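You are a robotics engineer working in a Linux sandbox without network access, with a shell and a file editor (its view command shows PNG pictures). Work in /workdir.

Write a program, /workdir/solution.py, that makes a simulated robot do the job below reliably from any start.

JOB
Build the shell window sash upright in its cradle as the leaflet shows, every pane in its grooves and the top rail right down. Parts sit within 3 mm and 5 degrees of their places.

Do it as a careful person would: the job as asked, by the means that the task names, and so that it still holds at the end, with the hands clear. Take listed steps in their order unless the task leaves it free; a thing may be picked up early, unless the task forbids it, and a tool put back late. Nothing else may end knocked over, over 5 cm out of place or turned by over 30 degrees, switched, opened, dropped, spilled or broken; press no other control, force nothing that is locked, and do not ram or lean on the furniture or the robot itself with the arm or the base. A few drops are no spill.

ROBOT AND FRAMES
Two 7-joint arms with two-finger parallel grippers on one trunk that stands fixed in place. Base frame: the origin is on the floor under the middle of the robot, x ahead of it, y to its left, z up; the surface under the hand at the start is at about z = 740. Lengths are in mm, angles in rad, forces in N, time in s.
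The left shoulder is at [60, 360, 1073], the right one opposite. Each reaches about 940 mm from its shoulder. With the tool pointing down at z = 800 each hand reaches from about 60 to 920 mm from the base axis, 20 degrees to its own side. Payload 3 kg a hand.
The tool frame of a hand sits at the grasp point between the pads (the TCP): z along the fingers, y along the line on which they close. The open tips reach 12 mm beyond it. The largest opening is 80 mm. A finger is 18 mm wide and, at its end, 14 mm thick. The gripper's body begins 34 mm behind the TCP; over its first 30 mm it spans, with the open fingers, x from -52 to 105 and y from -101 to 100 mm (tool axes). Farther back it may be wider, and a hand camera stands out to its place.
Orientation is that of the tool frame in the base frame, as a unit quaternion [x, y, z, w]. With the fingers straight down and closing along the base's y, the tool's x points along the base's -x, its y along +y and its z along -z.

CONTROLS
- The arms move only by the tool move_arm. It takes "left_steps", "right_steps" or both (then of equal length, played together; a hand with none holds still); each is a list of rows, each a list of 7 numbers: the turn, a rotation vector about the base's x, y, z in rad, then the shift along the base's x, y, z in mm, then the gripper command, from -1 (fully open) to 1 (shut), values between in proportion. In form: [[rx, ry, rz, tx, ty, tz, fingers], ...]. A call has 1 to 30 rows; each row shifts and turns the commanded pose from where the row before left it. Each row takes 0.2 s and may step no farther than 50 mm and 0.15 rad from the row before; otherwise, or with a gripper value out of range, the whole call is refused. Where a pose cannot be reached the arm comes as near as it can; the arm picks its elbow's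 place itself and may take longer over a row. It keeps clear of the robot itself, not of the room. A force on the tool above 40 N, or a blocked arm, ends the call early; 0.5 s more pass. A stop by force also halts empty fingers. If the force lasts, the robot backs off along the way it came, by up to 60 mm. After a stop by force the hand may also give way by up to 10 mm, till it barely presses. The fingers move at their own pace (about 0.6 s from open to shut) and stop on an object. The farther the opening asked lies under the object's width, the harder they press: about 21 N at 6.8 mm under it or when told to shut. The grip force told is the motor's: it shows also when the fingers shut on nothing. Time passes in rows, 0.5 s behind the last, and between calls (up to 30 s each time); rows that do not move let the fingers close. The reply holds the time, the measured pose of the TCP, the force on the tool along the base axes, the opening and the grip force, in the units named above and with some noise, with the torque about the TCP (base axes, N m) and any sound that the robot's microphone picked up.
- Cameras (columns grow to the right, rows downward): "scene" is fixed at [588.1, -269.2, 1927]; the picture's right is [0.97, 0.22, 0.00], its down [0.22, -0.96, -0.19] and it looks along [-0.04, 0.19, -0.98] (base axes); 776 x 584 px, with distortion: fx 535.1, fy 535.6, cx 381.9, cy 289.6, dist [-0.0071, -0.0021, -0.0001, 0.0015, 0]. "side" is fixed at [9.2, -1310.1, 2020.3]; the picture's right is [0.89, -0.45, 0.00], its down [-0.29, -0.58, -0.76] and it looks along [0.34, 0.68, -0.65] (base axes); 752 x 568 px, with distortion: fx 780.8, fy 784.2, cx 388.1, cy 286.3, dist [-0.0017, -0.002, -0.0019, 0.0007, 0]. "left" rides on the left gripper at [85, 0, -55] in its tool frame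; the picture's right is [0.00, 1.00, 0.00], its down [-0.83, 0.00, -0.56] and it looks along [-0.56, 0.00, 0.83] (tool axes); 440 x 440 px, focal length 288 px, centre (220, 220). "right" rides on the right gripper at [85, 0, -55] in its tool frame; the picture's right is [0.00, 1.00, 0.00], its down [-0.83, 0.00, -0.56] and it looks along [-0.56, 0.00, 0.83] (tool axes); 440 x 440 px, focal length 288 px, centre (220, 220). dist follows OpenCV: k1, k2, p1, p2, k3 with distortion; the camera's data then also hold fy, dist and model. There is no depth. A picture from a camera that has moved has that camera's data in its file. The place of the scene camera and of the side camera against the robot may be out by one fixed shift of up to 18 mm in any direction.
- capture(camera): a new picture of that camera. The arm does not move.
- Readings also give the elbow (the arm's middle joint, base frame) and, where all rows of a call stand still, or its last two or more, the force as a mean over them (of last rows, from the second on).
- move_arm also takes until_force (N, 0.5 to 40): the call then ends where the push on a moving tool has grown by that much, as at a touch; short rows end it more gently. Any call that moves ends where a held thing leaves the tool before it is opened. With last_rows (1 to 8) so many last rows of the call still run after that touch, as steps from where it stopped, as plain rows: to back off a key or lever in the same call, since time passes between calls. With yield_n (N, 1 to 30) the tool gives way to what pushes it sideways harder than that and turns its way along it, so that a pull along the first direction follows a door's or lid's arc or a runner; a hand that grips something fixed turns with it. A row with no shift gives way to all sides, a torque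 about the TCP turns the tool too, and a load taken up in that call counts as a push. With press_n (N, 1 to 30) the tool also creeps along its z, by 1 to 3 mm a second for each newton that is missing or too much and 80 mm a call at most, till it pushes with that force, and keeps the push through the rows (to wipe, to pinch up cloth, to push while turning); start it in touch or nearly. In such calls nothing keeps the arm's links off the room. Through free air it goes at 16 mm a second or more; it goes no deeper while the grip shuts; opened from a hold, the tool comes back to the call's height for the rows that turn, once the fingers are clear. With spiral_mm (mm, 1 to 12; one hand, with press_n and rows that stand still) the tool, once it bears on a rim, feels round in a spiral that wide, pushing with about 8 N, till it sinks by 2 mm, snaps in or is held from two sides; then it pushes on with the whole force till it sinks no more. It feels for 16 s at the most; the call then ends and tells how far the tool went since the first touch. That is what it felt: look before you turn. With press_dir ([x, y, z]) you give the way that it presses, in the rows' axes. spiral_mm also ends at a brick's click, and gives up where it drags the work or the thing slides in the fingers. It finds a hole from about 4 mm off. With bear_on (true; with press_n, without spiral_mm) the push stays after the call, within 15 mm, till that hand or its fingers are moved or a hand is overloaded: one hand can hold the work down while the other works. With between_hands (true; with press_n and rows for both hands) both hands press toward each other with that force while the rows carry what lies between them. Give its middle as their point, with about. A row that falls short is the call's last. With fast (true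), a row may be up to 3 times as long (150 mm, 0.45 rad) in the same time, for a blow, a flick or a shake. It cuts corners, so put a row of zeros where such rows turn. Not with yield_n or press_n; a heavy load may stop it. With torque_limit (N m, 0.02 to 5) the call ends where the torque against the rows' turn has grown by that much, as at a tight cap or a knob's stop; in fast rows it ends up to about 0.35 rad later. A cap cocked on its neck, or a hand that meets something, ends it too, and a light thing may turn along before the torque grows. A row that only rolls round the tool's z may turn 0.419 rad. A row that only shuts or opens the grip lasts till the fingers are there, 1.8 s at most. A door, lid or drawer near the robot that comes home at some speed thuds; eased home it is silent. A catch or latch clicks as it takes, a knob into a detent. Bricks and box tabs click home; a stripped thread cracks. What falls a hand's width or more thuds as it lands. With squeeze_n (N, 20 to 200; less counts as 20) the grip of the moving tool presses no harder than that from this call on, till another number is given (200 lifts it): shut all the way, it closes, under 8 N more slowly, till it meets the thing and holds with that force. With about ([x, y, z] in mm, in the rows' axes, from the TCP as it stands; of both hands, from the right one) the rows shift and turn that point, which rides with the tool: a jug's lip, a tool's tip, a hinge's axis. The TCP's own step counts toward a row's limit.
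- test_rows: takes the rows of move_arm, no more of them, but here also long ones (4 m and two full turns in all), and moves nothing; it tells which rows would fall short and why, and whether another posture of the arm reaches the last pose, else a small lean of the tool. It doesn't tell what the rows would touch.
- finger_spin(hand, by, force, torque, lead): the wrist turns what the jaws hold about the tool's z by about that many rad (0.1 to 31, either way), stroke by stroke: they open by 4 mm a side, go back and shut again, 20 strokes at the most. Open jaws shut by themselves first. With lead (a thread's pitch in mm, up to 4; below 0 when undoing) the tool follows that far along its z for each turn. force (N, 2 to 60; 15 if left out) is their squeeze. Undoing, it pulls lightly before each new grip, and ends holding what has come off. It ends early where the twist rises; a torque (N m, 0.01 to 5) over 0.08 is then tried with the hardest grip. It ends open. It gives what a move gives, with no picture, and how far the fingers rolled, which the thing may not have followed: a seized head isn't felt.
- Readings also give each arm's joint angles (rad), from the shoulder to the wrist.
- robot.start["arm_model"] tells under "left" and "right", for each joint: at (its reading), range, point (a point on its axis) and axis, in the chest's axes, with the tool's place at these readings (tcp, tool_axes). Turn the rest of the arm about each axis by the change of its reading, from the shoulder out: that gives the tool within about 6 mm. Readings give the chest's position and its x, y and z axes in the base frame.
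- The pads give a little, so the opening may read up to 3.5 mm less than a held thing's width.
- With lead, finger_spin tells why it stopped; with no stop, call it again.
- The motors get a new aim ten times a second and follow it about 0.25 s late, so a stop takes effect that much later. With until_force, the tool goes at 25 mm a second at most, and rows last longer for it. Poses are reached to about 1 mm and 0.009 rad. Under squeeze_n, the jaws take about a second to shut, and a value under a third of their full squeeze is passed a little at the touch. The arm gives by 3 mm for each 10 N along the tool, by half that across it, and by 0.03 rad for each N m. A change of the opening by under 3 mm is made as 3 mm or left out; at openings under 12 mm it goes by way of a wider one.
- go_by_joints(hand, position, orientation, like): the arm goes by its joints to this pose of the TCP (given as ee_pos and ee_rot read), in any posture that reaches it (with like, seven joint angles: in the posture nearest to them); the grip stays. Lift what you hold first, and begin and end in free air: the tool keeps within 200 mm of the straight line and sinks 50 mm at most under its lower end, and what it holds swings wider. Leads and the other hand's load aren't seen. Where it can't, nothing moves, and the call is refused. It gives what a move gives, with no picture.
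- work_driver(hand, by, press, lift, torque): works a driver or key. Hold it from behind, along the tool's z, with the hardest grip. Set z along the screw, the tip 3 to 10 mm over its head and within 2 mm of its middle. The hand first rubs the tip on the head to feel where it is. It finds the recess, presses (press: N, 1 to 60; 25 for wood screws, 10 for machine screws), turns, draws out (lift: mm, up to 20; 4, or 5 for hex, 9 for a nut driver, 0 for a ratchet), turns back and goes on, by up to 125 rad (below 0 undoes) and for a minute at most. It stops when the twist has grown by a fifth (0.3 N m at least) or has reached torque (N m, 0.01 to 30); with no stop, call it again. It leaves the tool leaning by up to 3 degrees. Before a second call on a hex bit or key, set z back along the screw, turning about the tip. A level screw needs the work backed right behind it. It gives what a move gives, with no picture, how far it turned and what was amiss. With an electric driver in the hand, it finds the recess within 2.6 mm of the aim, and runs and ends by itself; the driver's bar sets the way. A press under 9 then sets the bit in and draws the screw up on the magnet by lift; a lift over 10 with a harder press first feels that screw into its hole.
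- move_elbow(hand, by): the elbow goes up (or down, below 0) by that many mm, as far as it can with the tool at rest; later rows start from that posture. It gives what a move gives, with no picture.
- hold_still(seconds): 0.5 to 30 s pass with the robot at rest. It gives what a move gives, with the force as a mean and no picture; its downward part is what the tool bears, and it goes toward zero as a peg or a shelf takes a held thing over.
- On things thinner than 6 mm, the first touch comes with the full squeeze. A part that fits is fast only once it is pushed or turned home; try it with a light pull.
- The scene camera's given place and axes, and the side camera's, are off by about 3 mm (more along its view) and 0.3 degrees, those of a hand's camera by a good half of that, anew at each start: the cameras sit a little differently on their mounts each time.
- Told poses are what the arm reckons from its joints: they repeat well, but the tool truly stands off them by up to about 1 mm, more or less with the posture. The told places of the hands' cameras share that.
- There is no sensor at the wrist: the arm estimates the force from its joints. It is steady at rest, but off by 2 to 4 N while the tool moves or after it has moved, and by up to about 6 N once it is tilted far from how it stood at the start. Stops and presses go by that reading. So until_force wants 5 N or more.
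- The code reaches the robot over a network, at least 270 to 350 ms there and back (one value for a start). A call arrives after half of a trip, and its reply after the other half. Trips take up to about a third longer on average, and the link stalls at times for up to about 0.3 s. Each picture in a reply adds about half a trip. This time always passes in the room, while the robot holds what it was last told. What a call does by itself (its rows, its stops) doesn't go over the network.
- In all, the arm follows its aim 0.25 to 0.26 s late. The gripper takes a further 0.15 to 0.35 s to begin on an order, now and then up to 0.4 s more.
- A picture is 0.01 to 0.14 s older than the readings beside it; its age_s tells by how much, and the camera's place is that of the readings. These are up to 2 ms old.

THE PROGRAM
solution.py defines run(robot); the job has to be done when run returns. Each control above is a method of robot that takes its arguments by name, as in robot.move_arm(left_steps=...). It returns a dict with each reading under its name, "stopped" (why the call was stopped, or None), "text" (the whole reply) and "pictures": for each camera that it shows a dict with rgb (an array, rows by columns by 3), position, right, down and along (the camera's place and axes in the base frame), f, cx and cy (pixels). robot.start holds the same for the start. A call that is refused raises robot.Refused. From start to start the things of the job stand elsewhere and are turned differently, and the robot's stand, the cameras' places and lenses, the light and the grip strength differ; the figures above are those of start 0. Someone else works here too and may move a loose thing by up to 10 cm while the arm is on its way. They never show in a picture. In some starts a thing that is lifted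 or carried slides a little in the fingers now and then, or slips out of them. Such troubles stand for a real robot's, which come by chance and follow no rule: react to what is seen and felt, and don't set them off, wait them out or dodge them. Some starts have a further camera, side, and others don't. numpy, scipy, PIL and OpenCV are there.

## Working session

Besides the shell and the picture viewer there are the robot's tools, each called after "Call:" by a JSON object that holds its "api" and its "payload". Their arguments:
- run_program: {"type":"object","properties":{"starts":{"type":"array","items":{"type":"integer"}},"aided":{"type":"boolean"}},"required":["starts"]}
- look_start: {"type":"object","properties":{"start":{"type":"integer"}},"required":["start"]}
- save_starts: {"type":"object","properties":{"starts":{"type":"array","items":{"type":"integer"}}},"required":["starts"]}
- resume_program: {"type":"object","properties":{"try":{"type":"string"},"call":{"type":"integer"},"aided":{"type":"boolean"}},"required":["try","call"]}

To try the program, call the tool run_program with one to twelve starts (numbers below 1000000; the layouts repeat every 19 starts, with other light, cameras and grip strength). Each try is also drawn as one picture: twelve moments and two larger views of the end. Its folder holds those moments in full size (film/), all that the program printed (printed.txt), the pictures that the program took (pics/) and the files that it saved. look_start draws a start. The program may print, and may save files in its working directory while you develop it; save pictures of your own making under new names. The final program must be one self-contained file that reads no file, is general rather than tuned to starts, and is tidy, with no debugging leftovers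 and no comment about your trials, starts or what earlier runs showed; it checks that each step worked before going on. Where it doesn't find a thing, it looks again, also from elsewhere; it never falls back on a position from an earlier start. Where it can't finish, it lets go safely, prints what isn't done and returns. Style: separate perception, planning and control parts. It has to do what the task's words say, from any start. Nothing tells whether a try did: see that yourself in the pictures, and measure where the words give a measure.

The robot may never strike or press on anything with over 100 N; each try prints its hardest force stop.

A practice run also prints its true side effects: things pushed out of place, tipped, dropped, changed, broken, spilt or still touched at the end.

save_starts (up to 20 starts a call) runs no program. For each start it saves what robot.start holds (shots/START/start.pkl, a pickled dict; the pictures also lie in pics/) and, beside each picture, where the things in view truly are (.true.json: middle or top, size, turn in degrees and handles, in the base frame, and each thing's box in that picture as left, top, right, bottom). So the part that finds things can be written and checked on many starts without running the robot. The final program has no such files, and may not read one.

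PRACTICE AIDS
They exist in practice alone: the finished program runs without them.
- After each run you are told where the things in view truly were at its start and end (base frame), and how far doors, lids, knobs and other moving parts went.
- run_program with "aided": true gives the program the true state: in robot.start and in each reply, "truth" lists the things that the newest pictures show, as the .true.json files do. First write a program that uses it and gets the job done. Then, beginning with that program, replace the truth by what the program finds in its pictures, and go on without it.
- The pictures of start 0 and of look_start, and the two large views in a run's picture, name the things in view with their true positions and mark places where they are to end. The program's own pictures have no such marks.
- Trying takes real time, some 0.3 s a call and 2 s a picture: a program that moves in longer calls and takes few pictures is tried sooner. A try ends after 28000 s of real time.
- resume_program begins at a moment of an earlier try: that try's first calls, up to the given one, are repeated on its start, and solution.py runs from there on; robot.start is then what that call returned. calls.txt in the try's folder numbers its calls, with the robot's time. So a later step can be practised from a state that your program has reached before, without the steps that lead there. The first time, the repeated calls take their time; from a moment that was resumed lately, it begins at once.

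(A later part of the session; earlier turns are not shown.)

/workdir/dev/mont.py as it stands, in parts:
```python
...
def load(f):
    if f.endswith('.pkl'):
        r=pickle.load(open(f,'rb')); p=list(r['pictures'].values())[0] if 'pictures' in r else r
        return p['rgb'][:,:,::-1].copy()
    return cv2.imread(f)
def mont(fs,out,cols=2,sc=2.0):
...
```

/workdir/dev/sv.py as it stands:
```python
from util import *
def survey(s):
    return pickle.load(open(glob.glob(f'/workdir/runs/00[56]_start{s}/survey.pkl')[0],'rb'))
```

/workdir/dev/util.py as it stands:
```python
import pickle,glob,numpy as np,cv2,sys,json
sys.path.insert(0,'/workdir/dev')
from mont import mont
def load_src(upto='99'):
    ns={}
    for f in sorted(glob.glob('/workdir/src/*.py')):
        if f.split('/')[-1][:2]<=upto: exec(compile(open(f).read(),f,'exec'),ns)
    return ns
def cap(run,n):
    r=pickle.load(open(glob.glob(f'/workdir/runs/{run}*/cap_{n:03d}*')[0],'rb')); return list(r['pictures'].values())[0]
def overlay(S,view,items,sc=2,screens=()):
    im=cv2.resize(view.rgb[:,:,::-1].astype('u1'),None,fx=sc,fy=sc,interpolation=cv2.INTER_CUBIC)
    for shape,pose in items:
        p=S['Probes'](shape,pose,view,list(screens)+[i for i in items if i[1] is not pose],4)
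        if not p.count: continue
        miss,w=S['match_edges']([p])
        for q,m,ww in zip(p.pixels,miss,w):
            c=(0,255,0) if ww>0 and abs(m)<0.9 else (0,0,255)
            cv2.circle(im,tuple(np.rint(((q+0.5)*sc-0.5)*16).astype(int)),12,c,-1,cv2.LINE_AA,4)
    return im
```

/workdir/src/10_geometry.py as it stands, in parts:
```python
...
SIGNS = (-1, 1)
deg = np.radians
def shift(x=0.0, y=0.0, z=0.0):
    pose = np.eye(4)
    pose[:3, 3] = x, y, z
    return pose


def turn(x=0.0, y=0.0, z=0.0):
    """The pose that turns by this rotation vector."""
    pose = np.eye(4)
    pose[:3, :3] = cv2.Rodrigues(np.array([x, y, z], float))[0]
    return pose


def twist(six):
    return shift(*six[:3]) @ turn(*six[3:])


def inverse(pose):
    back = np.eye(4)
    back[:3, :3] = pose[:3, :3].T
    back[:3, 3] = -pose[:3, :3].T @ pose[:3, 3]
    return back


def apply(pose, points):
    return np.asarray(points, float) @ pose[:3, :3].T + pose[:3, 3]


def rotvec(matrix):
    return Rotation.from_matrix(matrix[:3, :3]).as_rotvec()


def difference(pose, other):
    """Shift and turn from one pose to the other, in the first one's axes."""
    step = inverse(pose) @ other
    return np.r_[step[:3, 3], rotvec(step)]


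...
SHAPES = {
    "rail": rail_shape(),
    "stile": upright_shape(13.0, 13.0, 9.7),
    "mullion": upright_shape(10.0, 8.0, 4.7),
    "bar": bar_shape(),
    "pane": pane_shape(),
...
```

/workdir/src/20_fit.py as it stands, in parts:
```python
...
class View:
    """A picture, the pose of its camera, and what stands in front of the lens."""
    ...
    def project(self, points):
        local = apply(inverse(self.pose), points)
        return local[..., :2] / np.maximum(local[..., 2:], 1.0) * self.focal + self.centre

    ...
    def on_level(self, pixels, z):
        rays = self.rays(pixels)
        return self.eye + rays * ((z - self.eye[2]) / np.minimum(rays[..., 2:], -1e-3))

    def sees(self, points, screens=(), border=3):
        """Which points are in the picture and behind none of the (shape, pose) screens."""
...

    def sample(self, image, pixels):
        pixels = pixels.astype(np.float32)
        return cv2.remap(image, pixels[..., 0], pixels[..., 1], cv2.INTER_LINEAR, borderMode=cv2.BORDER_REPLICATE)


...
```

View /workdir/v/a.png

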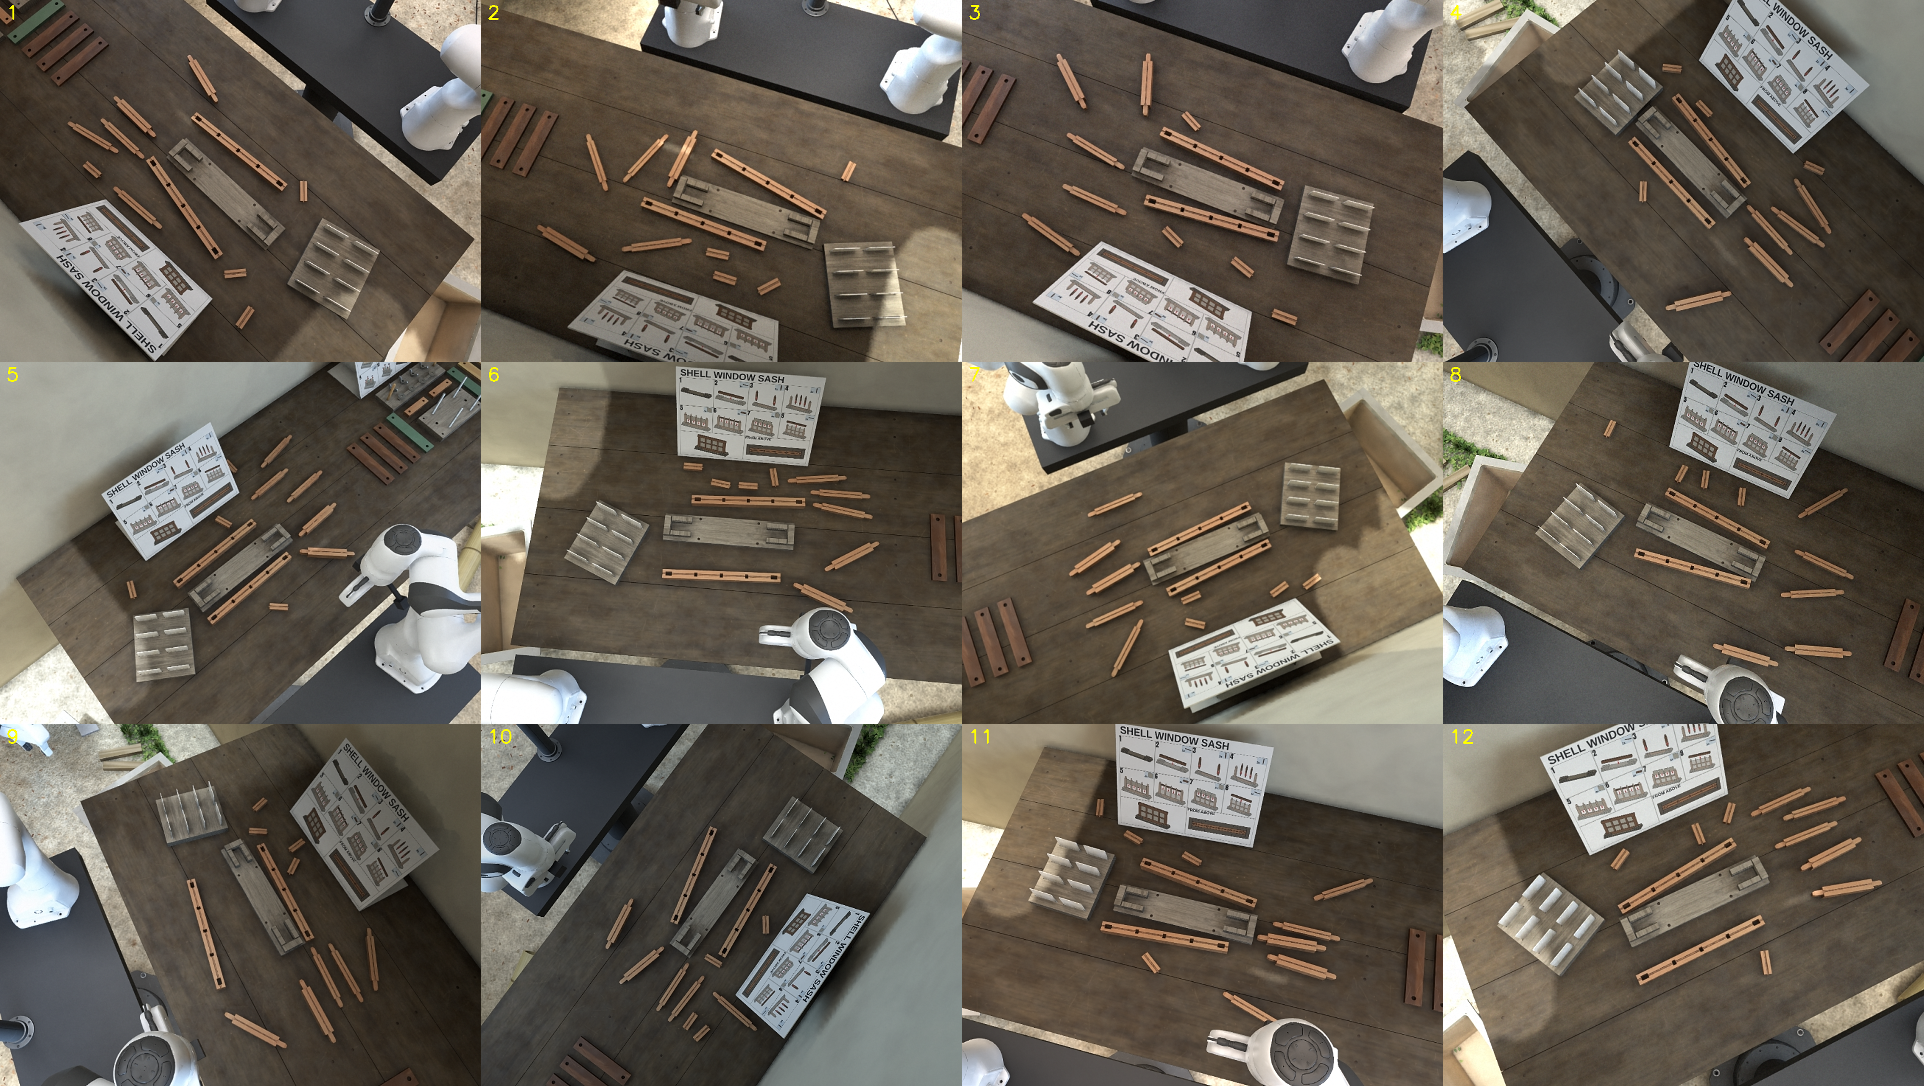

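```bash
cd /workdir/dev && python -c "
from sv import *
ims=[]
for s in (5,9,10):
    st,log,pics=survey(s)
    for c,p,t in pics[:6]:
        im=p['rgb'][:,:,::-1].copy(); cv2.putText(im,f'{s} {c} '+str(np.round(p['position'])),(5,20),0,0.6,(0,255,255),1); ims.append(im)
mont(ims,'../v/a.png',6,0.75)
"
```

```text
(no output)
```

View /workdir/v/a.png

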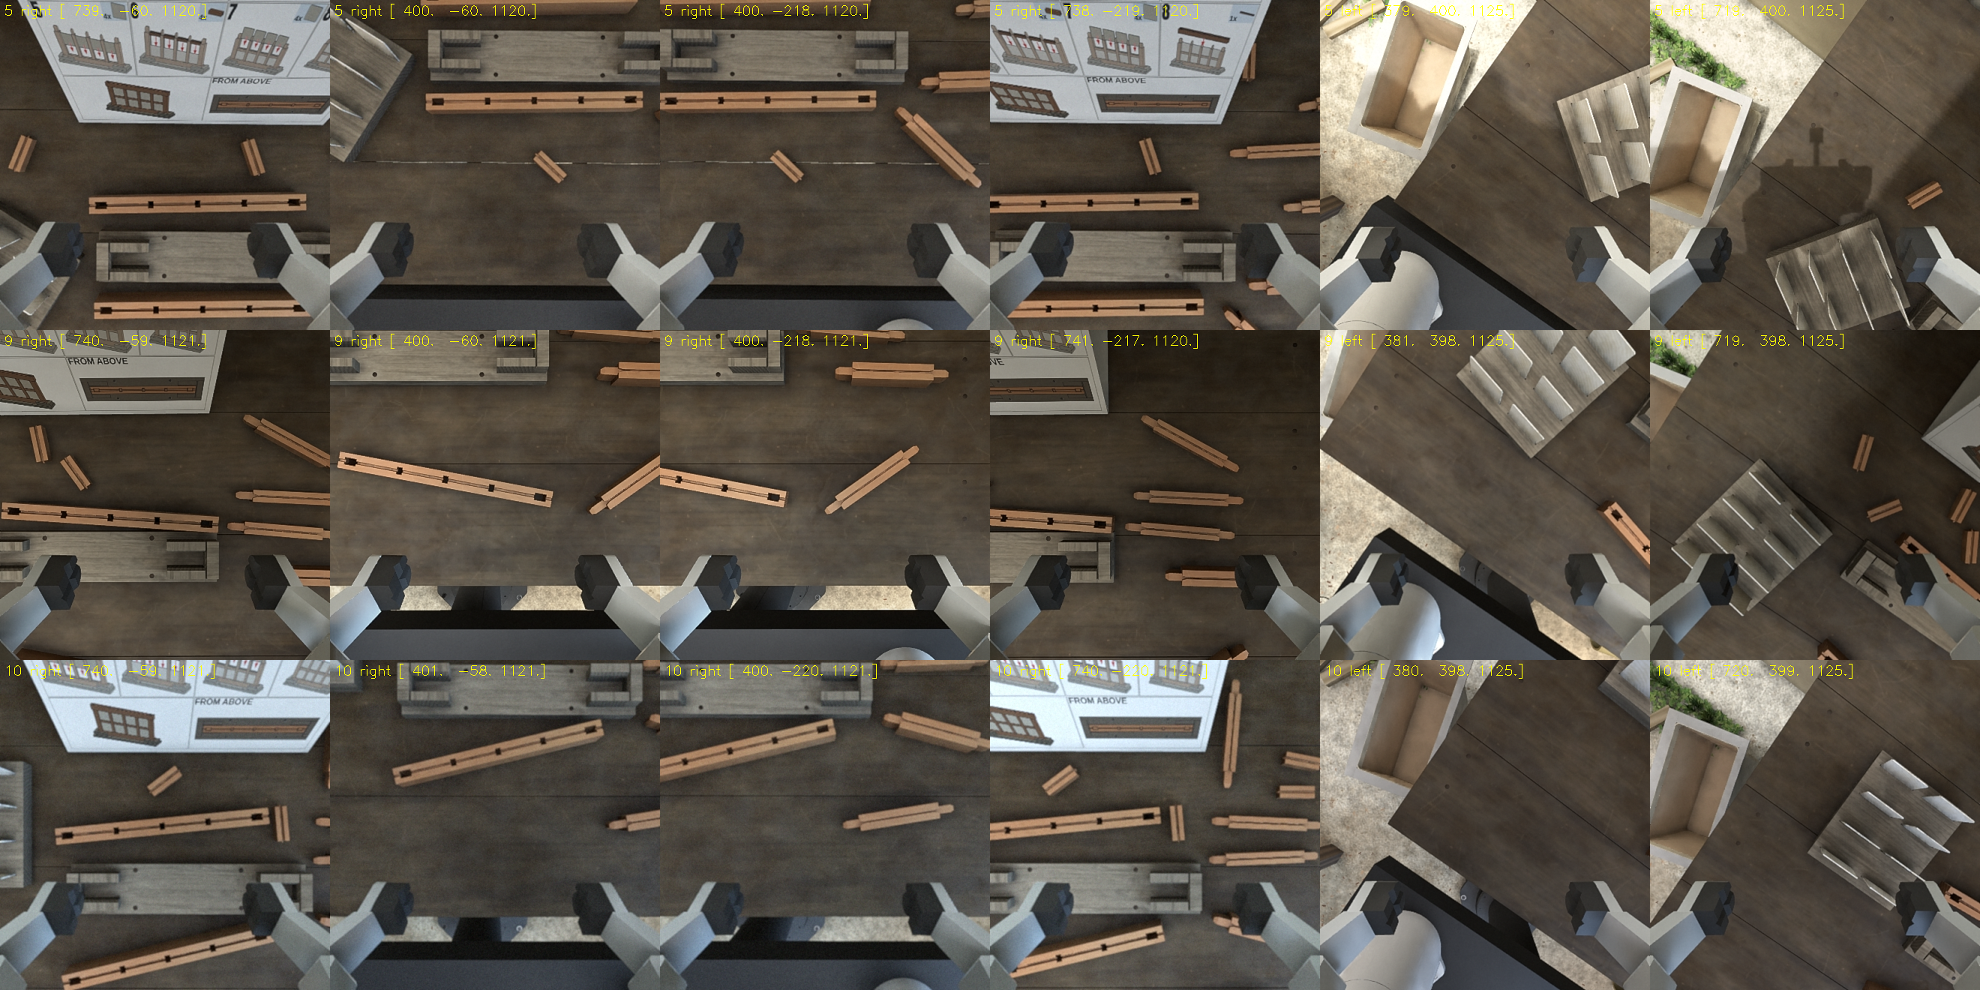

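```bash
cd /workdir/dev && cat > ik1.py <<'EOF'
from sv import *
S=load_src(); globals().update(S)
class Arm:
    def __init__(s,start,h):
        m=start['arm_model'][h]; s.at=np.array(m['at']); s.axis=np.array(m['axis']); s.axis/=np.linalg.norm(s.axis,axis=1)[:,None]
        c=np.array(start['chest position']); s.point=np.array(m['point'])+c; s.range=np.array(m['range'])
        s.home=np.eye(4); s.home[:3,:3]=Rotation.from_matrix(np.array(m['tool_axes']).T).as_matrix(); s.home[:3,3]=m['tcp']+c
    def fk(s,q):
        T=np.eye(4); J=[]; P=[]
        for a,p,d in zip(s.axis,s.point,q-s.at):
            J.append(T[:3,:3]@a); P.append(apply(T,p))
            T=T@shift(*p)@turn(*(a*d))@shift(*-p)
        T=T@s.home; J=np.array(J); P=np.array(P)
        return T,np.vstack([np.cross(J,T[:3,3]-P).T/1000,J.T]),P
def track(arm,q,poses,W=np.ones(7),k=0,ref=None,sub=2):
    for a,b in zip(poses,poses[1:]):
      for j in range(1,sub+1):
        t=a@twist(difference(a,b)*j/sub)
        for it in range(3):
            T,J,_=arm.fk(q); e=np.r_[(t[:3,3]-T[:3,3])/1000,rotvec(t@inverse(T))]
            Ji=(J/W).T@np.linalg.inv((J/W)@J.T+1e-6*np.eye(6))
            q=q+Ji@e
            if k and it==0: q=q+(np.eye(7)-Ji@J)@(k*(ref-q))
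    return q
if __name__=='__main__':
  np.set_printoptions(precision=2,suppress=True,linewidth=200)
  for s in (0,2):
    st,log,pics=survey(s)
    for h in ('left','right'):
        arm=Arm(st,h); q=np.array(st[h+'_joint angles']); T0=arm.fk(q)[0]
        for hh,P,r in log:
            if hh!=h: continue
            q1=np.array(r[h+'_joint angles']); T1=arm.fk(q1)[0]
            # replay relative
            T=arm.fk(q)[0]; PP=[T]
            for a,b in zip(P,P[1:]):
                n=PP[-1].copy(); n[:3,:3]=b[:3,:3]@a[:3,:3].T@n[:3,:3]; n[:3,3]+=b[:3,3]-a[:3,3]; PP.append(n)
            q2=track(arm,q,PP)
            n=np.linalg.svd(arm.fk(q1)[1])[2][-1]; n*=np.sign(n[2])
            print(s,h[0],len(P),q1,'err',q2-q1,'n',n, 'SHORT' if 'out of reach' in r['text'] else '', np.round(np.linalg.norm(T1[:3,3]-r[h+'_ee_pos']),1))
            q=q1
EOF
python ik1.py
```

```text
0 l 10 [-0.3  -1.1  -0.33  2.86 -0.3   1.37 -0.4 ] err [ 0.01  0.   -0.   -0.   -0.01  0.    0.01] n [-0.58  0.17  0.46  0.03  0.44 -0.16 -0.45]  0.5
0 l 28 [ 1.15 -1.69 -0.81  3.03 -1.3   1.8  -1.55] err [-0.64  0.4   0.14  0.16  0.2  -1.02 -0.82] n [-0.49  0.48  0.15  0.04  0.25 -0.64 -0.16] SHORT 0.3
0 l 9 [ 1.88 -1.15 -1.43  2.05 -1.61  1.44 -1.66] err [ 0.03 -0.15  0.06  0.   -0.11  0.13 -0.01] n [ 0.1  -0.64  0.26  0.   -0.44  0.56 -0.02]  0.4
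0 l 28 [ 0.08 -1.47 -0.87  2.73 -0.56  1.6   0.35] err [ 0.11 -0.13 -0.03 -0.02 -0.09  0.09  0.12] n [-0.47  0.52  0.17  0.06  0.37 -0.35 -0.47]  1.1
0 r 28 [ 0.21  0.34  0.25  1.9  -0.76  0.46 -2.11] err [ 0.02  0.   -0.02 -0.    0.   -0.   -0.  ] n [-0.61  0.06  0.66 -0.04 -0.35  0.13  0.21]  0.5
0 r 9 [ 0.5  -0.49  0.37  2.79 -0.61  0.49 -1.77] err [-0.    0.    0.   -0.    0.01  0.   -0.01] n [-0.53 -0.11  0.57  0.05  0.49 -0.16 -0.34]  0.5
0 r 10 [ 1.19 -1.13 -0.72  3.03 -1.32  1.02 -1.75] err [-1.16 -0.06 -0.04  0.15  0.49 -0.45 -1.29] n [-0.51  0.38  0.39  0.04  0.32 -0.56 -0.15] SHORT 0.2
0 r 9 [ 2.12 -0.72 -1.75  2.05 -1.41  0.74 -2.01] err [ 0.01  0.02 -0.02  0.01  0.01 -0.03  0.  ] n [-0.16 -0.58  0.39 -0.03 -0.47  0.51  0.09]  1.0
0 r 28 [ 0.82 -1.34 -0.33  2.93 -0.33  1.53  0.76] err [-0.    0.01 -0.01 -0.   -0.   -0.   -0.01] n [-0.59  0.18  0.41  0.04  0.41 -0.2  -0.49]  0.6
0 r 23 [ 2.47 -1.07 -1.61  1.68 -0.58  1.49 -1.63] err [ 0.01 -0.01  0.   -0.01 -0.    0.01  0.01] n [-0.02 -0.58  0.39 -0.06 -0.56  0.28  0.35]  0.4
0 r 11 [ 1.91 -0.69 -1.51  2.75 -0.69  0.15 -0.48] err [-0.  0.  0. -0.  0.  0. -0.] n [-0.06  0.22  0.18  0.09  0.76 -0.15 -0.56]  0.3
0 r 17 [ 1.38 -0.15 -1.14  2.41 -0.19  0.8   0.49] err [-0.01  0.01  0.01  0.    0.   -0.    0.  ] n [-0.64  0.2   0.63  0.01  0.31 -0.04 -0.22]  0.6
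0 r 26 [ 1.24  0.79 -0.43  1.36 -0.03  0.88 -1.99] err [ 0.01  0.   -0.01 -0.    0.01 -0.   -0.  ] n [-0.43 -0.14  0.61 -0.   -0.58  0.01  0.3 ]  1.4
0 r 23 [ 1.16  0.79 -0.73  1.22  0.69  1.77  0.37] err [-0.01 -0.01  0.02  0.01 -0.01 -0.01  0.  ] n [-0.38 -0.25  0.7   0.04 -0.46 -0.21  0.2 ]  1.0
0 r 9 [ 0.86  1.19 -0.67  0.41  0.86  1.73  1.16] err [ 0.02 -0.23  0.34  0.4  -0.32 -0.21  0.12] n [-0.2  -0.02  0.72 -0.17 -0.63 -0.04  0.12] SHORT 0.5
0 r 11 [ 1.3  -0.4  -0.99  2.44 -0.02  1.07  1.15] err [ 2.11  6.9   4.13 -0.    0.36  0.04 -0.29] n [-0.56  0.33  0.52  0.    0.42 -0.01 -0.35]  0.4
0 r 11 [ 1.8   0.63 -0.92  1.59  0.43  1.33  2.07] err [-0.25 -0.12  0.34 -0.   -0.22 -0.04  0.13] n [-0.41 -0.33  0.63  0.03 -0.47 -0.15  0.27]  0.4
0 r 31 [ 1.3   0.71 -0.48  1.31 -0.27  1.49 -1.18] err [ 0.01 -0.01 -0.01  0.02  0.   -0.01  0.01] n [-0.47 -0.15  0.7  -0.02 -0.44  0.08  0.23]  0.5
0 r 4 [ 1.34  0.6  -0.48  1.53 -0.48  1.23 -1.35] err [ 0.01  0.   -0.01 -0.    0.01  0.   -0.  ] n [-0.52 -0.15  0.69 -0.03 -0.41  0.13  0.22]  0.8
0 r 13 [ 0.55  0.66 -0.04  1.45  0.65  1.33 -2.42] err [-0.01  0.01  0.   -0.01 -0.    0.01  0.  ] n [-0.53 -0.02  0.7   0.04 -0.4  -0.17  0.18]  0.7
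0 r 26 [ 1.27 -0.01 -0.44  2.47 -0.04  0.73  0.96] err [ 0.11 -0.   -0.1  -0.   -0.    0.   -0.  ] n [-0.71  0.    0.71  0.    0.01 -0.   -0.  ]  1.1
0 r 25 [ 0.66  0.6   0.01  1.48  0.34  1.19 -2.4 ] err [ 0.03 -0.   -0.03  0.01  0.02 -0.   -0.01] n [-0.54 -0.    0.7   0.02 -0.41 -0.09  0.22]  0.9
0 r 11 [ 0.39  0.06 -0.24  2.24  0.66  0.81 -2.  ] err [ 0.02  0.   -0.02 -0.   -0.01  0.   -0.  ] n [-0.7  -0.01  0.71  0.01 -0.05 -0.02  0.03]  0.6
0 r 16 [ 0.62  0.35 -0.31  1.86  0.02  1.31 -0.29] err [-0.05 -0.01  0.05  0.   -0.02 -0.01  0.01] n [-0.64 -0.07  0.71  0.   -0.23 -0.    0.17]  0.4
2 l 11 [-0.31 -1.1  -0.33  2.86 -0.29  1.37 -0.41] err [ 0.    0.   -0.   -0.   -0.01  0.    0.01] n [-0.58  0.16  0.46  0.03  0.44 -0.15 -0.45]  0.5
2 l 28 [ 1.14 -1.67 -0.8   3.03 -1.29  1.79 -1.53] err [-0.64  0.39  0.14  0.16  0.19 -1.02 -0.84] n [-0.49  0.48  0.16  0.04  0.25 -0.64 -0.17] SHORT 0.6
2 l 9 [ 1.88 -1.12 -1.44  2.05 -1.58  1.44 -1.64] err [ 0.02 -0.15  0.06  0.01 -0.11  0.13 -0.01] n [ 0.09 -0.64  0.26  0.   -0.44  0.56 -0.  ]  0.6
2 l 28 [ 0.06 -1.46 -0.86  2.73 -0.55  1.59  0.34] err [ 0.11 -0.13 -0.04 -0.01 -0.09  0.08  0.11] n [-0.47  0.51  0.17  0.06  0.38 -0.35 -0.47]  0.4
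2 r 28 [ 0.1   0.36  0.38  1.89 -0.83  0.5  -2.07] err [ 0.    0.    0.    0.   -0.01 -0.    0.01] n [-0.6   0.09  0.67 -0.04 -0.36  0.15  0.2 ]  0.2
2 r 9 [ 0.41 -0.5   0.46  2.79 -0.53  0.46 -1.84] err [-0.01 -0.    0.01 -0.    0.02 -0.   -0.02] n [-0.49 -0.13  0.54  0.05  0.53 -0.14 -0.38]  0.3
2 r 10 [ 1.16 -1.12 -0.72  3.03 -1.31  1.   -1.76] err [-1.17 -0.02  0.03  0.15  0.58 -0.48 -1.33] n [-0.51  0.38  0.4   0.04  0.32 -0.56 -0.15] SHORT 0.9
2 r 9 [ 2.13 -0.68 -1.78  2.05 -1.39  0.7  -2.01] err [ 0.01  0.02 -0.02 -0.    0.02 -0.02 -0.01] n [-0.18 -0.57  0.4  -0.03 -0.47  0.5   0.1 ]  1.0
2 r 28 [ 0.8  -1.33 -0.34  2.93 -0.32  1.53  0.73] err [ 0.  0. -0.  0. -0. -0.  0.] n [-0.59  0.18  0.41  0.04  0.41 -0.19 -0.49]  0.4
2 r 25 [ 1.56  0.5  -0.5   1.68 -0.55  1.18 -1.2 ] err [ 0.    0.   -0.    0.01 -0.01 -0.    0.01] n [-0.56 -0.14  0.69 -0.03 -0.36  0.14  0.2 ]  0.4
2 r 5 [ 1.15  0.81 -0.36  1.2  -0.32  1.05 -1.64] err [ 0.02  0.01 -0.03 -0.01  0.03  0.01 -0.02] n [-0.42 -0.11  0.66 -0.03 -0.56  0.09  0.24]  0.3
2 r 10 [ 0.72  1.2  -0.02  0.39  0.22  1.59 -1.8 ] err [-3.47  3.03 -0.49 -5.35  0.86  2.65 -2.44] n [-0.17  0.02  0.72 -0.03 -0.66 -0.01  0.11] SHORT 1.1
2 r 22 [ 0.89  1.17 -0.21  0.43  0.07  1.61 -1.19] err [-61.14   2.4   -3.51  34.32  37.05  19.49  45.19] n [-0.18 -0.02  0.72 -0.02 -0.66  0.    0.12] SHORT 0.6
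2 r 22 [-0.21  0.41  0.85  2.05  0.12  1.09 -3.65] err [ 0.63  1.66 -0.99 -3.14  0.61  1.29  0.38] n [-0.56  0.26  0.62  0.01 -0.39 -0.04  0.28]  0.6
2 r 14 [-0.34  0.86  0.85  1.45  0.7   1.25 -3.17] err [ 0.01 -0.01 -0.02 -0.01  0.01  0.01 -0.01] n [-0.37  0.3   0.62  0.05 -0.53 -0.23  0.23]  0.6
2 r 15 [-0.24  0.09  0.84  2.29  0.09  0.71 -3.45] err [ 0.01  0.   -0.01  0.    0.01  0.   -0.01] n [-0.69  0.07  0.7   0.   -0.13 -0.01  0.1 ]  0.8
2 r 15 [-0.43  0.06  0.72  2.42  1.16  0.58 -3.32] err [-0.02  0.    0.02 -0.   -0.02 -0.    0.02] n [-0.7   0.03  0.71  0.01 -0.05 -0.04  0.03]  0.9
2 r 16 [-0.74 -1.16  1.57  2.63  0.93  0.7  -0.64] err [ 2.65  2.39 -3.23 -0.44  3.15 -1.57 -3.36] n [-0.03 -0.57  0.03 -0.08  0.59  0.42 -0.38]  0.6
2 r 24 [-1.89 -0.59  2.31  1.66  0.8   1.13 -3.37] err [-0.02  0.01  0.03  0.01 -0.02 -0.02  0.01] n [-0.45  0.29  0.64  0.04 -0.44 -0.24  0.2 ]  0.9
2 r 18 [-1.77 -1.14  1.94  1.2   0.83  1.2  -0.92] err [ 0.01  0.   -0.    0.01  0.01 -0.01 -0.01] n [-0.15  0.39  0.56  0.05 -0.63 -0.26  0.2 ]  0.6
2 r 21 [-1.32 -0.24  1.95  2.06  0.29  0.87 -3.29] err [ 0.01  0.   -0.01  0.   -0.   -0.    0.01] n [-0.51  0.31  0.59  0.02 -0.44 -0.09  0.3 ]  0.4
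2 r 10 [-1.39 -0.1   2.    2.32  0.9   0.71 -3.15] err [-0.02  0.    0.02  0.   -0.01 -0.01  0.  ] n [-0.66  0.15  0.69  0.02 -0.18 -0.12  0.11]  0.3
2 r 8 [-1.76 -0.41  2.05  2.12  1.43  0.66 -2.98] err [ 0.02 -0.01 -0.02 -0.    0.01  0.01 -0.  ] n [-0.49  0.37  0.62  0.02 -0.32 -0.36  0.06]  0.5
```

```bash
cd /workdir/dev && cat >> sv.py <<'EOF'
KIND={'sash rail':'rail','sash stile':'stile','sash mullion':'mullion','short bar':'bar','shell pane':'pane'}
def truth(s):
    out=[]
    for f in glob.glob(f'/workdir/shots/{s}/pics/*.true.json'):
        for t in json.load(open(f))['things']:
            k=(KIND.get(t['name'],t['name']),tuple(t['centre']),t['yaw'])
            if k not in out: out.append(k)
    return out
EOF
cat > col.py <<'EOF'
from sv import *
S=load_src(); globals().update(S)
np.set_printoptions(precision=2,suppress=True,linewidth=200)
for s in range(19):
    st,log,pics=survey(s); tr=truth(s); row=[]
    for c,p,t in pics[:4:3]+pics[1:2]+pics[6:]:
        v=View(p,opening=80 if c!='scene' else None); P=[];T=[]
        for k,cen,yaw in tr:
            if k in('pane',) or k not in SHAPES: continue
            sh=SHAPES[k]; pose=shift(*cen)@turn(z=deg(yaw)); L=min(sh.high[0],60)*.8
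            pts=apply(pose,[(x,y,sh.high[2]) for x in np.linspace(-L,L,20) for y in(-6,6)]); pts=pts[v.sees(pts)]
            if len(pts)>10: P.append(np.median(v.sample(v.smooth,v.project(pts)[None])[0],0))
        if not P or c=='scene': continue
        P=np.array(P); tb=np.median(v.smooth[150:290].reshape(-1,3),0)
        i=P[:,0].argmin()
        row.append(f'{P[i].astype(int)} tb{tb.astype(int)} {np.log(P[:,0]/P[:,1]).min():.2f}/{np.log(tb[0]/tb[1]):.2f}')
    print(s,' | '.join(row))
EOF
python col.py
```

```text
0 [164 129  97] tb[75 67 54] 0.24/0.11 | [163 129  96] tb[77 70 57] 0.23/0.09 | [183 143 102] tb[81 74 62] 0.22/0.09
1 [152 112  81] tb[67 58 46] 0.26/0.15 | [154 115  84] tb[69 60 49] 0.26/0.14 | [191 141  99] tb[93 83 70] 0.26/0.12
2 [127  90  64] tb[60 50 37] 0.30/0.19 | [121  88  63] tb[57 47 35] 0.30/0.19 | [146 103  70] tb[98 84 68] 0.30/0.15
3 [141 109  86] tb[64 58 52] 0.23/0.10 | [145 113  89] tb[68 62 56] 0.21/0.09 | [153 122 102] tb[68 62 57] 0.23/0.09
4 [131 101  77] tb[58 52 43] 0.23/0.12 | [128  98  74] tb[58 52 44] 0.24/0.11 | [161 121  90] tb[77 69 60] 0.23/0.11
5 [149 111  82] tb[65 55 44] 0.26/0.15 | [146 110  81] tb[65 56 45] 0.27/0.14 | [169 127  92] tb[73 64 53] 0.29/0.13
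6 [145 110  83] tb[77 67 53] 0.26/0.14 | [154 115  85] tb[73 64 53] 0.24/0.13 | [188 147 113] tb[89 81 71] 0.25/0.10
7 [191 142 102] tb[96 81 62] 0.27/0.17 | [209 156 110] tb[94 79 62] 0.25/0.17 | [232 170 119] tb[102  88  70] 0.26/0.15
8 [151 115  84] tb[69 61 48] 0.24/0.12 | [125  94  66] tb[66 58 46] 0.24/0.12 | [173 130  90] tb[83 75 62] 0.25/0.10
9 [131  93  63] tb[61 51 39] 0.29/0.17 | [117  86  61] tb[57 48 36] 0.30/0.17 | [154 113  77] tb[87 78 66] 0.26/0.11
10 [120  98  79] tb[65 60 53] 0.20/0.07 | [143 115  91] tb[72 66 58] 0.20/0.08 | [157 123  95] tb[67 63 56] 0.21/0.06
11 [180 133 100] tb[79 69 55] 0.29/0.14 | [159 119  89] tb[68 59 48] 0.26/0.14 | [197 145 105] tb[88 75 62] 0.26/0.15
12 [188 140  99] tb[80 69 54] 0.27/0.15 | [173 131  94] tb[79 68 53] 0.26/0.15 | [209 155 106] tb[91 80 66] 0.29/0.12
13 [149 112  82] tb[66 59 49] 0.22/0.11 | [176 135 100] tb[83 76 63] 0.21/0.09 | [179 140 102] tb[81 74 63] 0.20/0.09
14 [171 125  89] tb[81 67 51] 0.28/0.19 | [178 129  87] tb[80 67 51] 0.28/0.19 | [203 154 114] tb[93 80 65] 0.27/0.16
15 [139 105  78] tb[55 48 37] 0.24/0.14 | [107  78  54] tb[59 51 40] 0.28/0.14 | [174 132  95] tb[101  93  81] 0.21/0.08
16 [153 110  77] tb[73 61 45] 0.28/0.18 | [160 117  78] tb[74 61 45] 0.28/0.18 | [194 143  99] tb[84 72 57] 0.31/0.15
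17 [135  97  64] tb[66 55 41] 0.27/0.17 | [136  96  63] tb[67 57 42] 0.29/0.17 | [198 149 106] tb[90 79 62] 0.28/0.14
18 [133 100  76] tb[53 47 37] 0.24/0.13 | [112  83  58] tb[58 51 41] 0.26/0.13 | [146 107  75] tb[81 72 60] 0.27/0.11
```

```bash
cd /workdir/dev && cat > col2.py <<'EOF'
from sv import *
S=load_src(); globals().update(S)
ims=[];ims2=[]
for s,k in ((10,3),(9,1),(15,1),(2,5),(5,4),(13,3)):
    st,log,pics=survey(s); p=pics[k][1]
    rgb=cv2.GaussianBlur(p['rgb'].astype('f4'),(0,0),1.0)+4
    L=np.log(rgb); red=L[...,0]-L[...,1]+0.5*(L[...,0]-L[...,2]); 
    ref=np.median(red[120:290]); 
    ims.append(p['rgb'][:,:,::-1].copy())
    ims2.append(cv2.applyColorMap(np.clip((red-ref+0.25)/0.6*255,0,255).astype('u1'),cv2.COLORMAP_TURBO))
mont(ims+ims2,'../v/a.png',6,0.7)
EOF
python col2.py
```

```text
(no output)
```

View /workdir/v/a.png

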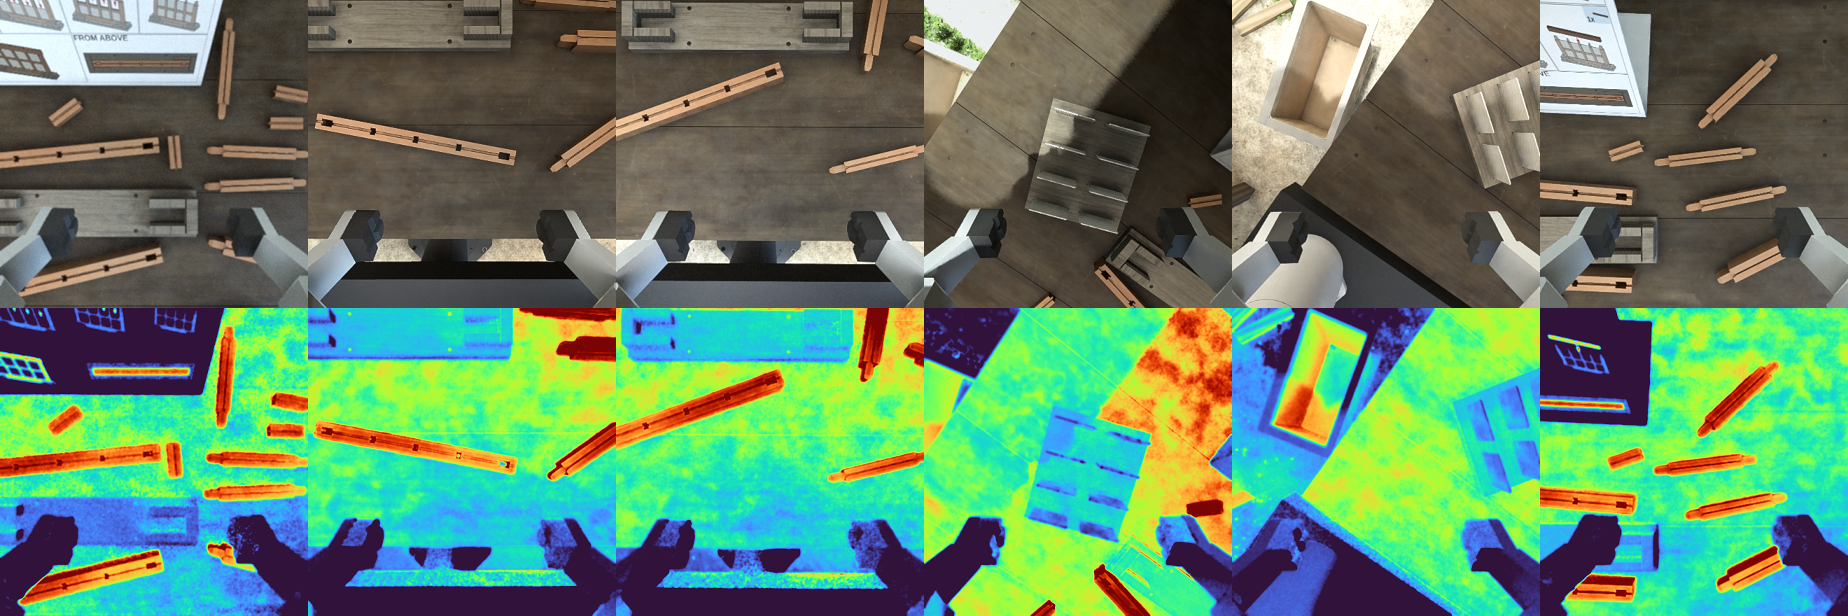

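```bash
cd /workdir/dev && cat > leaf.py <<'EOF'
from sv import *
S=load_src(); globals().update(S)
from scipy.optimize import least_squares
d=pickle.load(open('../shots/0/start.pkl','rb'))
im=d['pictures']['side']['rgb'][:,:,::-1]
a=cv2.resize(im[0:400,300:752],None,fx=2,fy=2,interpolation=cv2.INTER_CUBIC)
b=cv2.resize(d['pictures']['scene']['rgb'][100:500,440:776,::-1],None,fx=2,fy=2,interpolation=cv2.INTER_CUBIC)
cv2.imwrite('../v/a.png',np.hstack([a,b]))
EOF
python leaf.py
```

```text
(no output)
```

View /workdir/v/a.png

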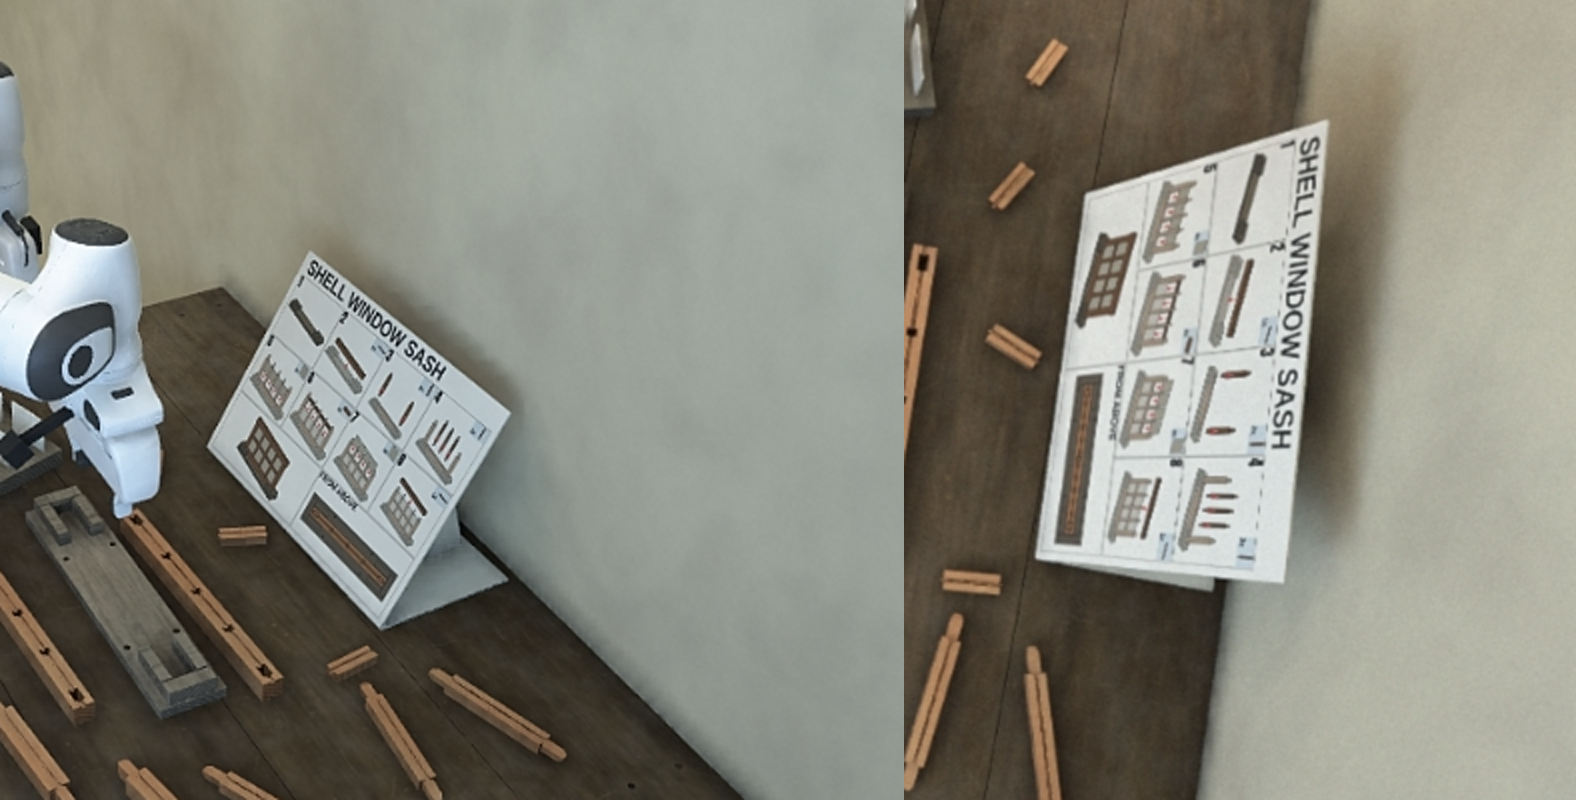

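```bash
cd /workdir/dev && cat > leaf.py <<'EOF'
from sv import *
S=load_src(); globals().update(S)
from scipy.optimize import least_squares
d=pickle.load(open('../shots/0/start.pkl','rb'))
A=View(d['pictures']['side']); B=View(d['pictures']['scene'])
for n,a,b in [('TL',(310,251),(1328,120)),('TR',(511,412),(1284,582)),('BL',(206,446),(1086,193)),('BR',(383,628),(1036,559)),('foot',(508,580),(1213,590)),('bar',(242,536),(1013,346))]:
    a=np.array(a)/2+(300,0)-.5; b=(np.array(b)-(904,0))/2+(440,100)-.5
    r=least_squares(lambda X:np.r_[A.project(X)-a,B.project(X)-b],[800,0,800.]); print(n,r.x.round(),r.fun.round(1),B.on_level(b,740).round())
print(B.on_level(np.array([(1310-904,20),(1200-904,780)])/2+(440,100),740))
EOF
python leaf.py
cat > ../src/21_find.py <<'EOF'


# =============================================================================
# Perception: finding things on the table
# =============================================================================

def warmth(rgb):
    """High on the sash's wood, against the table and the grey fixtures."""
    return np.log(np.maximum(rgb[..., 0] - 0.6 * rgb[..., 1] - 0.4 * rgb[..., 2], 0) + 8)


def paleness(rgb):
    """High on the grey fixtures and the leaflet, against the table and the wood."""
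    return np.log(np.maximum(rgb[..., 2] - 0.45 * rgb[..., 0], 0) + 8)


class Chart:
    """One measure of colour from several views, laid onto a level plane."""

    CELL = 3.0

    def __init__(self, views, measure, low, high, z, screens=()):
        self.low = np.array(low, float)
        xs, ys = (np.arange(a, b, self.CELL) for a, b in zip(low, high))
        self.points = np.stack([*np.meshgrid(xs, ys, indexing="ij"), np.full((len(xs), len(ys)), z)], -1)
        total, weight = np.zeros((2, len(xs), len(ys)), np.float32)
        for view in views:
            rays = self.points - view.eye
            trust = view.sample(view.clear(screens), view.project(self.points)) * (rays @ view.pose[:3, 2] > 20)
            trust *= (-rays[..., 2] / np.linalg.norm(rays, axis=2)) ** 6 * (view.focal[0] / rays[..., 2]) ** 4
            total += trust * view.sample(measure(cv2.GaussianBlur(view.rgb, (0, 0), 1.0)), view.project(self.points))
            weight += trust
        self.known = weight > 1e-5
        self.value = np.where(self.known, total / (weight + 1e-12), np.nan).astype(np.float32)

    def blank(self, shape, pose, margin=3.0):
        """Forgets what lies within a thing's outline."""
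        outline = cv2.convexHull(((apply(pose, shape.corners)[:, 1::-1] - self.low[::-1]) / self.CELL).round().astype(np.int32))
        mask = np.zeros(self.value.shape, np.uint8)
        cv2.fillConvexPoly(mask, outline, 1)
        cv2.polylines(mask, [outline], True, 1, int(2 * margin / self.CELL) + 1)
        self.value[mask > 0] = np.nan

    def outlines(self, half, angles, count, cap):
        """Where a box of these half sizes stands out best: (score, x, y, heading), best first."""
        x, y = half
        inset = min(0.5 * y, 7.0)
        along, across = np.linspace(-1, 1, int(np.clip(x / 11, 4, 10))) * (x - 8), np.linspace(-1, 1, 3) * (y - inset)
        inner = [(a, s * (y - inset)) for a in along for s in SIGNS] + [(s * (x - 7), a) for a in across for s in SIGNS]
        outer = [(a, s * (y + 8)) for a in along for s in SIGNS] + [(s * (x + 8), a) for a in across for s in SIGNS]
        pad = int(np.hypot(x + 8, y + 8) / self.CELL) + 2
        padded = np.pad(self.value, pad, constant_values=np.nan)
        rows, columns = self.value.shape
        best, best_angle = np.zeros((2, rows, columns), np.float32)
        for angle in angles:
            cells = np.rint(np.array([inner, outer]) @ turn(z=angle)[:2, :2].T / self.CELL).astype(int) + pad
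            score = np.zeros_like(best)
            for (i, j), (k, m) in zip(*cells):
                step = padded[i:i + rows, j:j + columns] - padded[k:k + rows, m:m + columns]
                cv2.patchNaNs(step, 0.2 * cap)
                score += np.minimum(step, cap)
            best_angle[score > best] = angle
            best = np.maximum(best, score)
        size = int(2 * min(y, 15) / self.CELL) | 1
        peaks = np.argwhere((best >= cv2.dilate(best, np.ones((size, size), np.uint8))) & (best > 0.3 * cap * len(inner)))
        found = [(best[i, j] / (cap * len(inner)), *self.points[i, j, :2], best_angle[i, j]) for i, j in peaks]
        return sorted(found, reverse=True)[:count]
EOF
python - <<'EOF'
import re
p='/workdir/src/20_fit.py'; s=open(p).read()
s=s.replace('''    def sample(self, image, pixels):''','''    def clear(self, screens=()):
        """An image that is 0 on the screens and along the border, and rises to 1 off them."""
        mask = np.ones(self.rgb.shape[:2], np.uint8)
        for shape, pose in list(screens) + self.screens:
            for solid in shape.solids:
                solid = apply(pose, solid)
                if ((solid - self.eye) @ self.pose[:3, 2]).max() > 10:
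                    outline = np.clip(self.project(solid), -20000, 20000).astype(np.int32)
                    cv2.fillConvexPoly(mask, cv2.convexHull(outline), 0)
        mask[[0, -1]] = mask[:, [0, -1]] = 0
        return np.clip((cv2.distanceTransform(mask, cv2.DIST_L2, 3) - 3) / 20, 0, 1)

    def sample(self, image, pixels):''')
open(p,'w').write(s)
EOF
cat > ch.py <<'EOF'
from sv import *
import time
S=load_src(); globals().update(S)
ims=[]
for s in (2,10,15):
    st,log,pics=survey(s); views=[View(p,opening=80) for c,p,t in pics[:6]]
    for m,z in ((warmth,757),(paleness,755)):
        t=time.time(); c=Chart(views,m,(250,-650),(1000,600),z)
        im=cv2.applyColorMap(np.clip((np.nan_to_num(c.value)-2)/2.8*255,0,255).astype('u1'),cv2.COLORMAP_TURBO); im=cv2.resize(im,None,fx=2,fy=2)
        specs=[((176,13),np.arange(0,np.pi,deg(3)),3,.6),((93,11),np.arange(0,np.pi,deg(5)),8,.6),((30,10),np.arange(0,np.pi,deg(15)),8,.6)] if m is warmth else [((198.5,42.5),deg(np.arange(70,111,2)),2,.4),((90,106),np.arange(0,np.pi,deg(4)),2,.4)]
        for half,ang,n,cap_ in specs:
            for sc,x,y,a in c.outlines(half,ang,n,cap_):
                P=apply(shift(x,y)@turn(z=a),[(i*half[0],j*half[1],0) for i,j in((1,1),(1,-1),(-1,-1),(-1,1))])
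                q=((P[:,1::-1]-c.low[::-1])/3*2).astype('i4'); cv2.polylines(im,[q],True,(255,255,255),1); cv2.putText(im,f'{sc:.2f}',tuple(q[0]),0,.45,(0,0,0),2)
        print(time.time()-t); ims.append(im)
mont(ims,'../v/a.png',2,1)
EOF
python ch.py
```

```text
TL [ 976.  244. 1017.] [-1.5  0.1  0.8  0.6] [1092.  402.  740.]
TR [ 994. -174. 1016.] [-1.6  0.4  0.9  0.7] [1114. -144.  740.]
BL [826. 240. 757.] [-0.9 -0.1  0.6  0.5] [828. 248. 740.]
BR [ 845. -183.  756.] [-1.4  0.1  1.   0.8] [ 846. -180.  740.]
foot [1038. -171.  748.] [-0.9  0.2  0.6  0.4] [1040. -170.  740.]
bar [777.  43. 758.] [-0.8 -0.   0.5  0.5] [778.  49. 740.]
[[1055.47825554  524.35147858  740.        ]
 [1057.05681101 -368.50728426  740.        ]]
0.4732034206390381
0.350567102432251
0.4523496627807617
0.3536202907562256
0.434262752532959
0.33007383346557617
```

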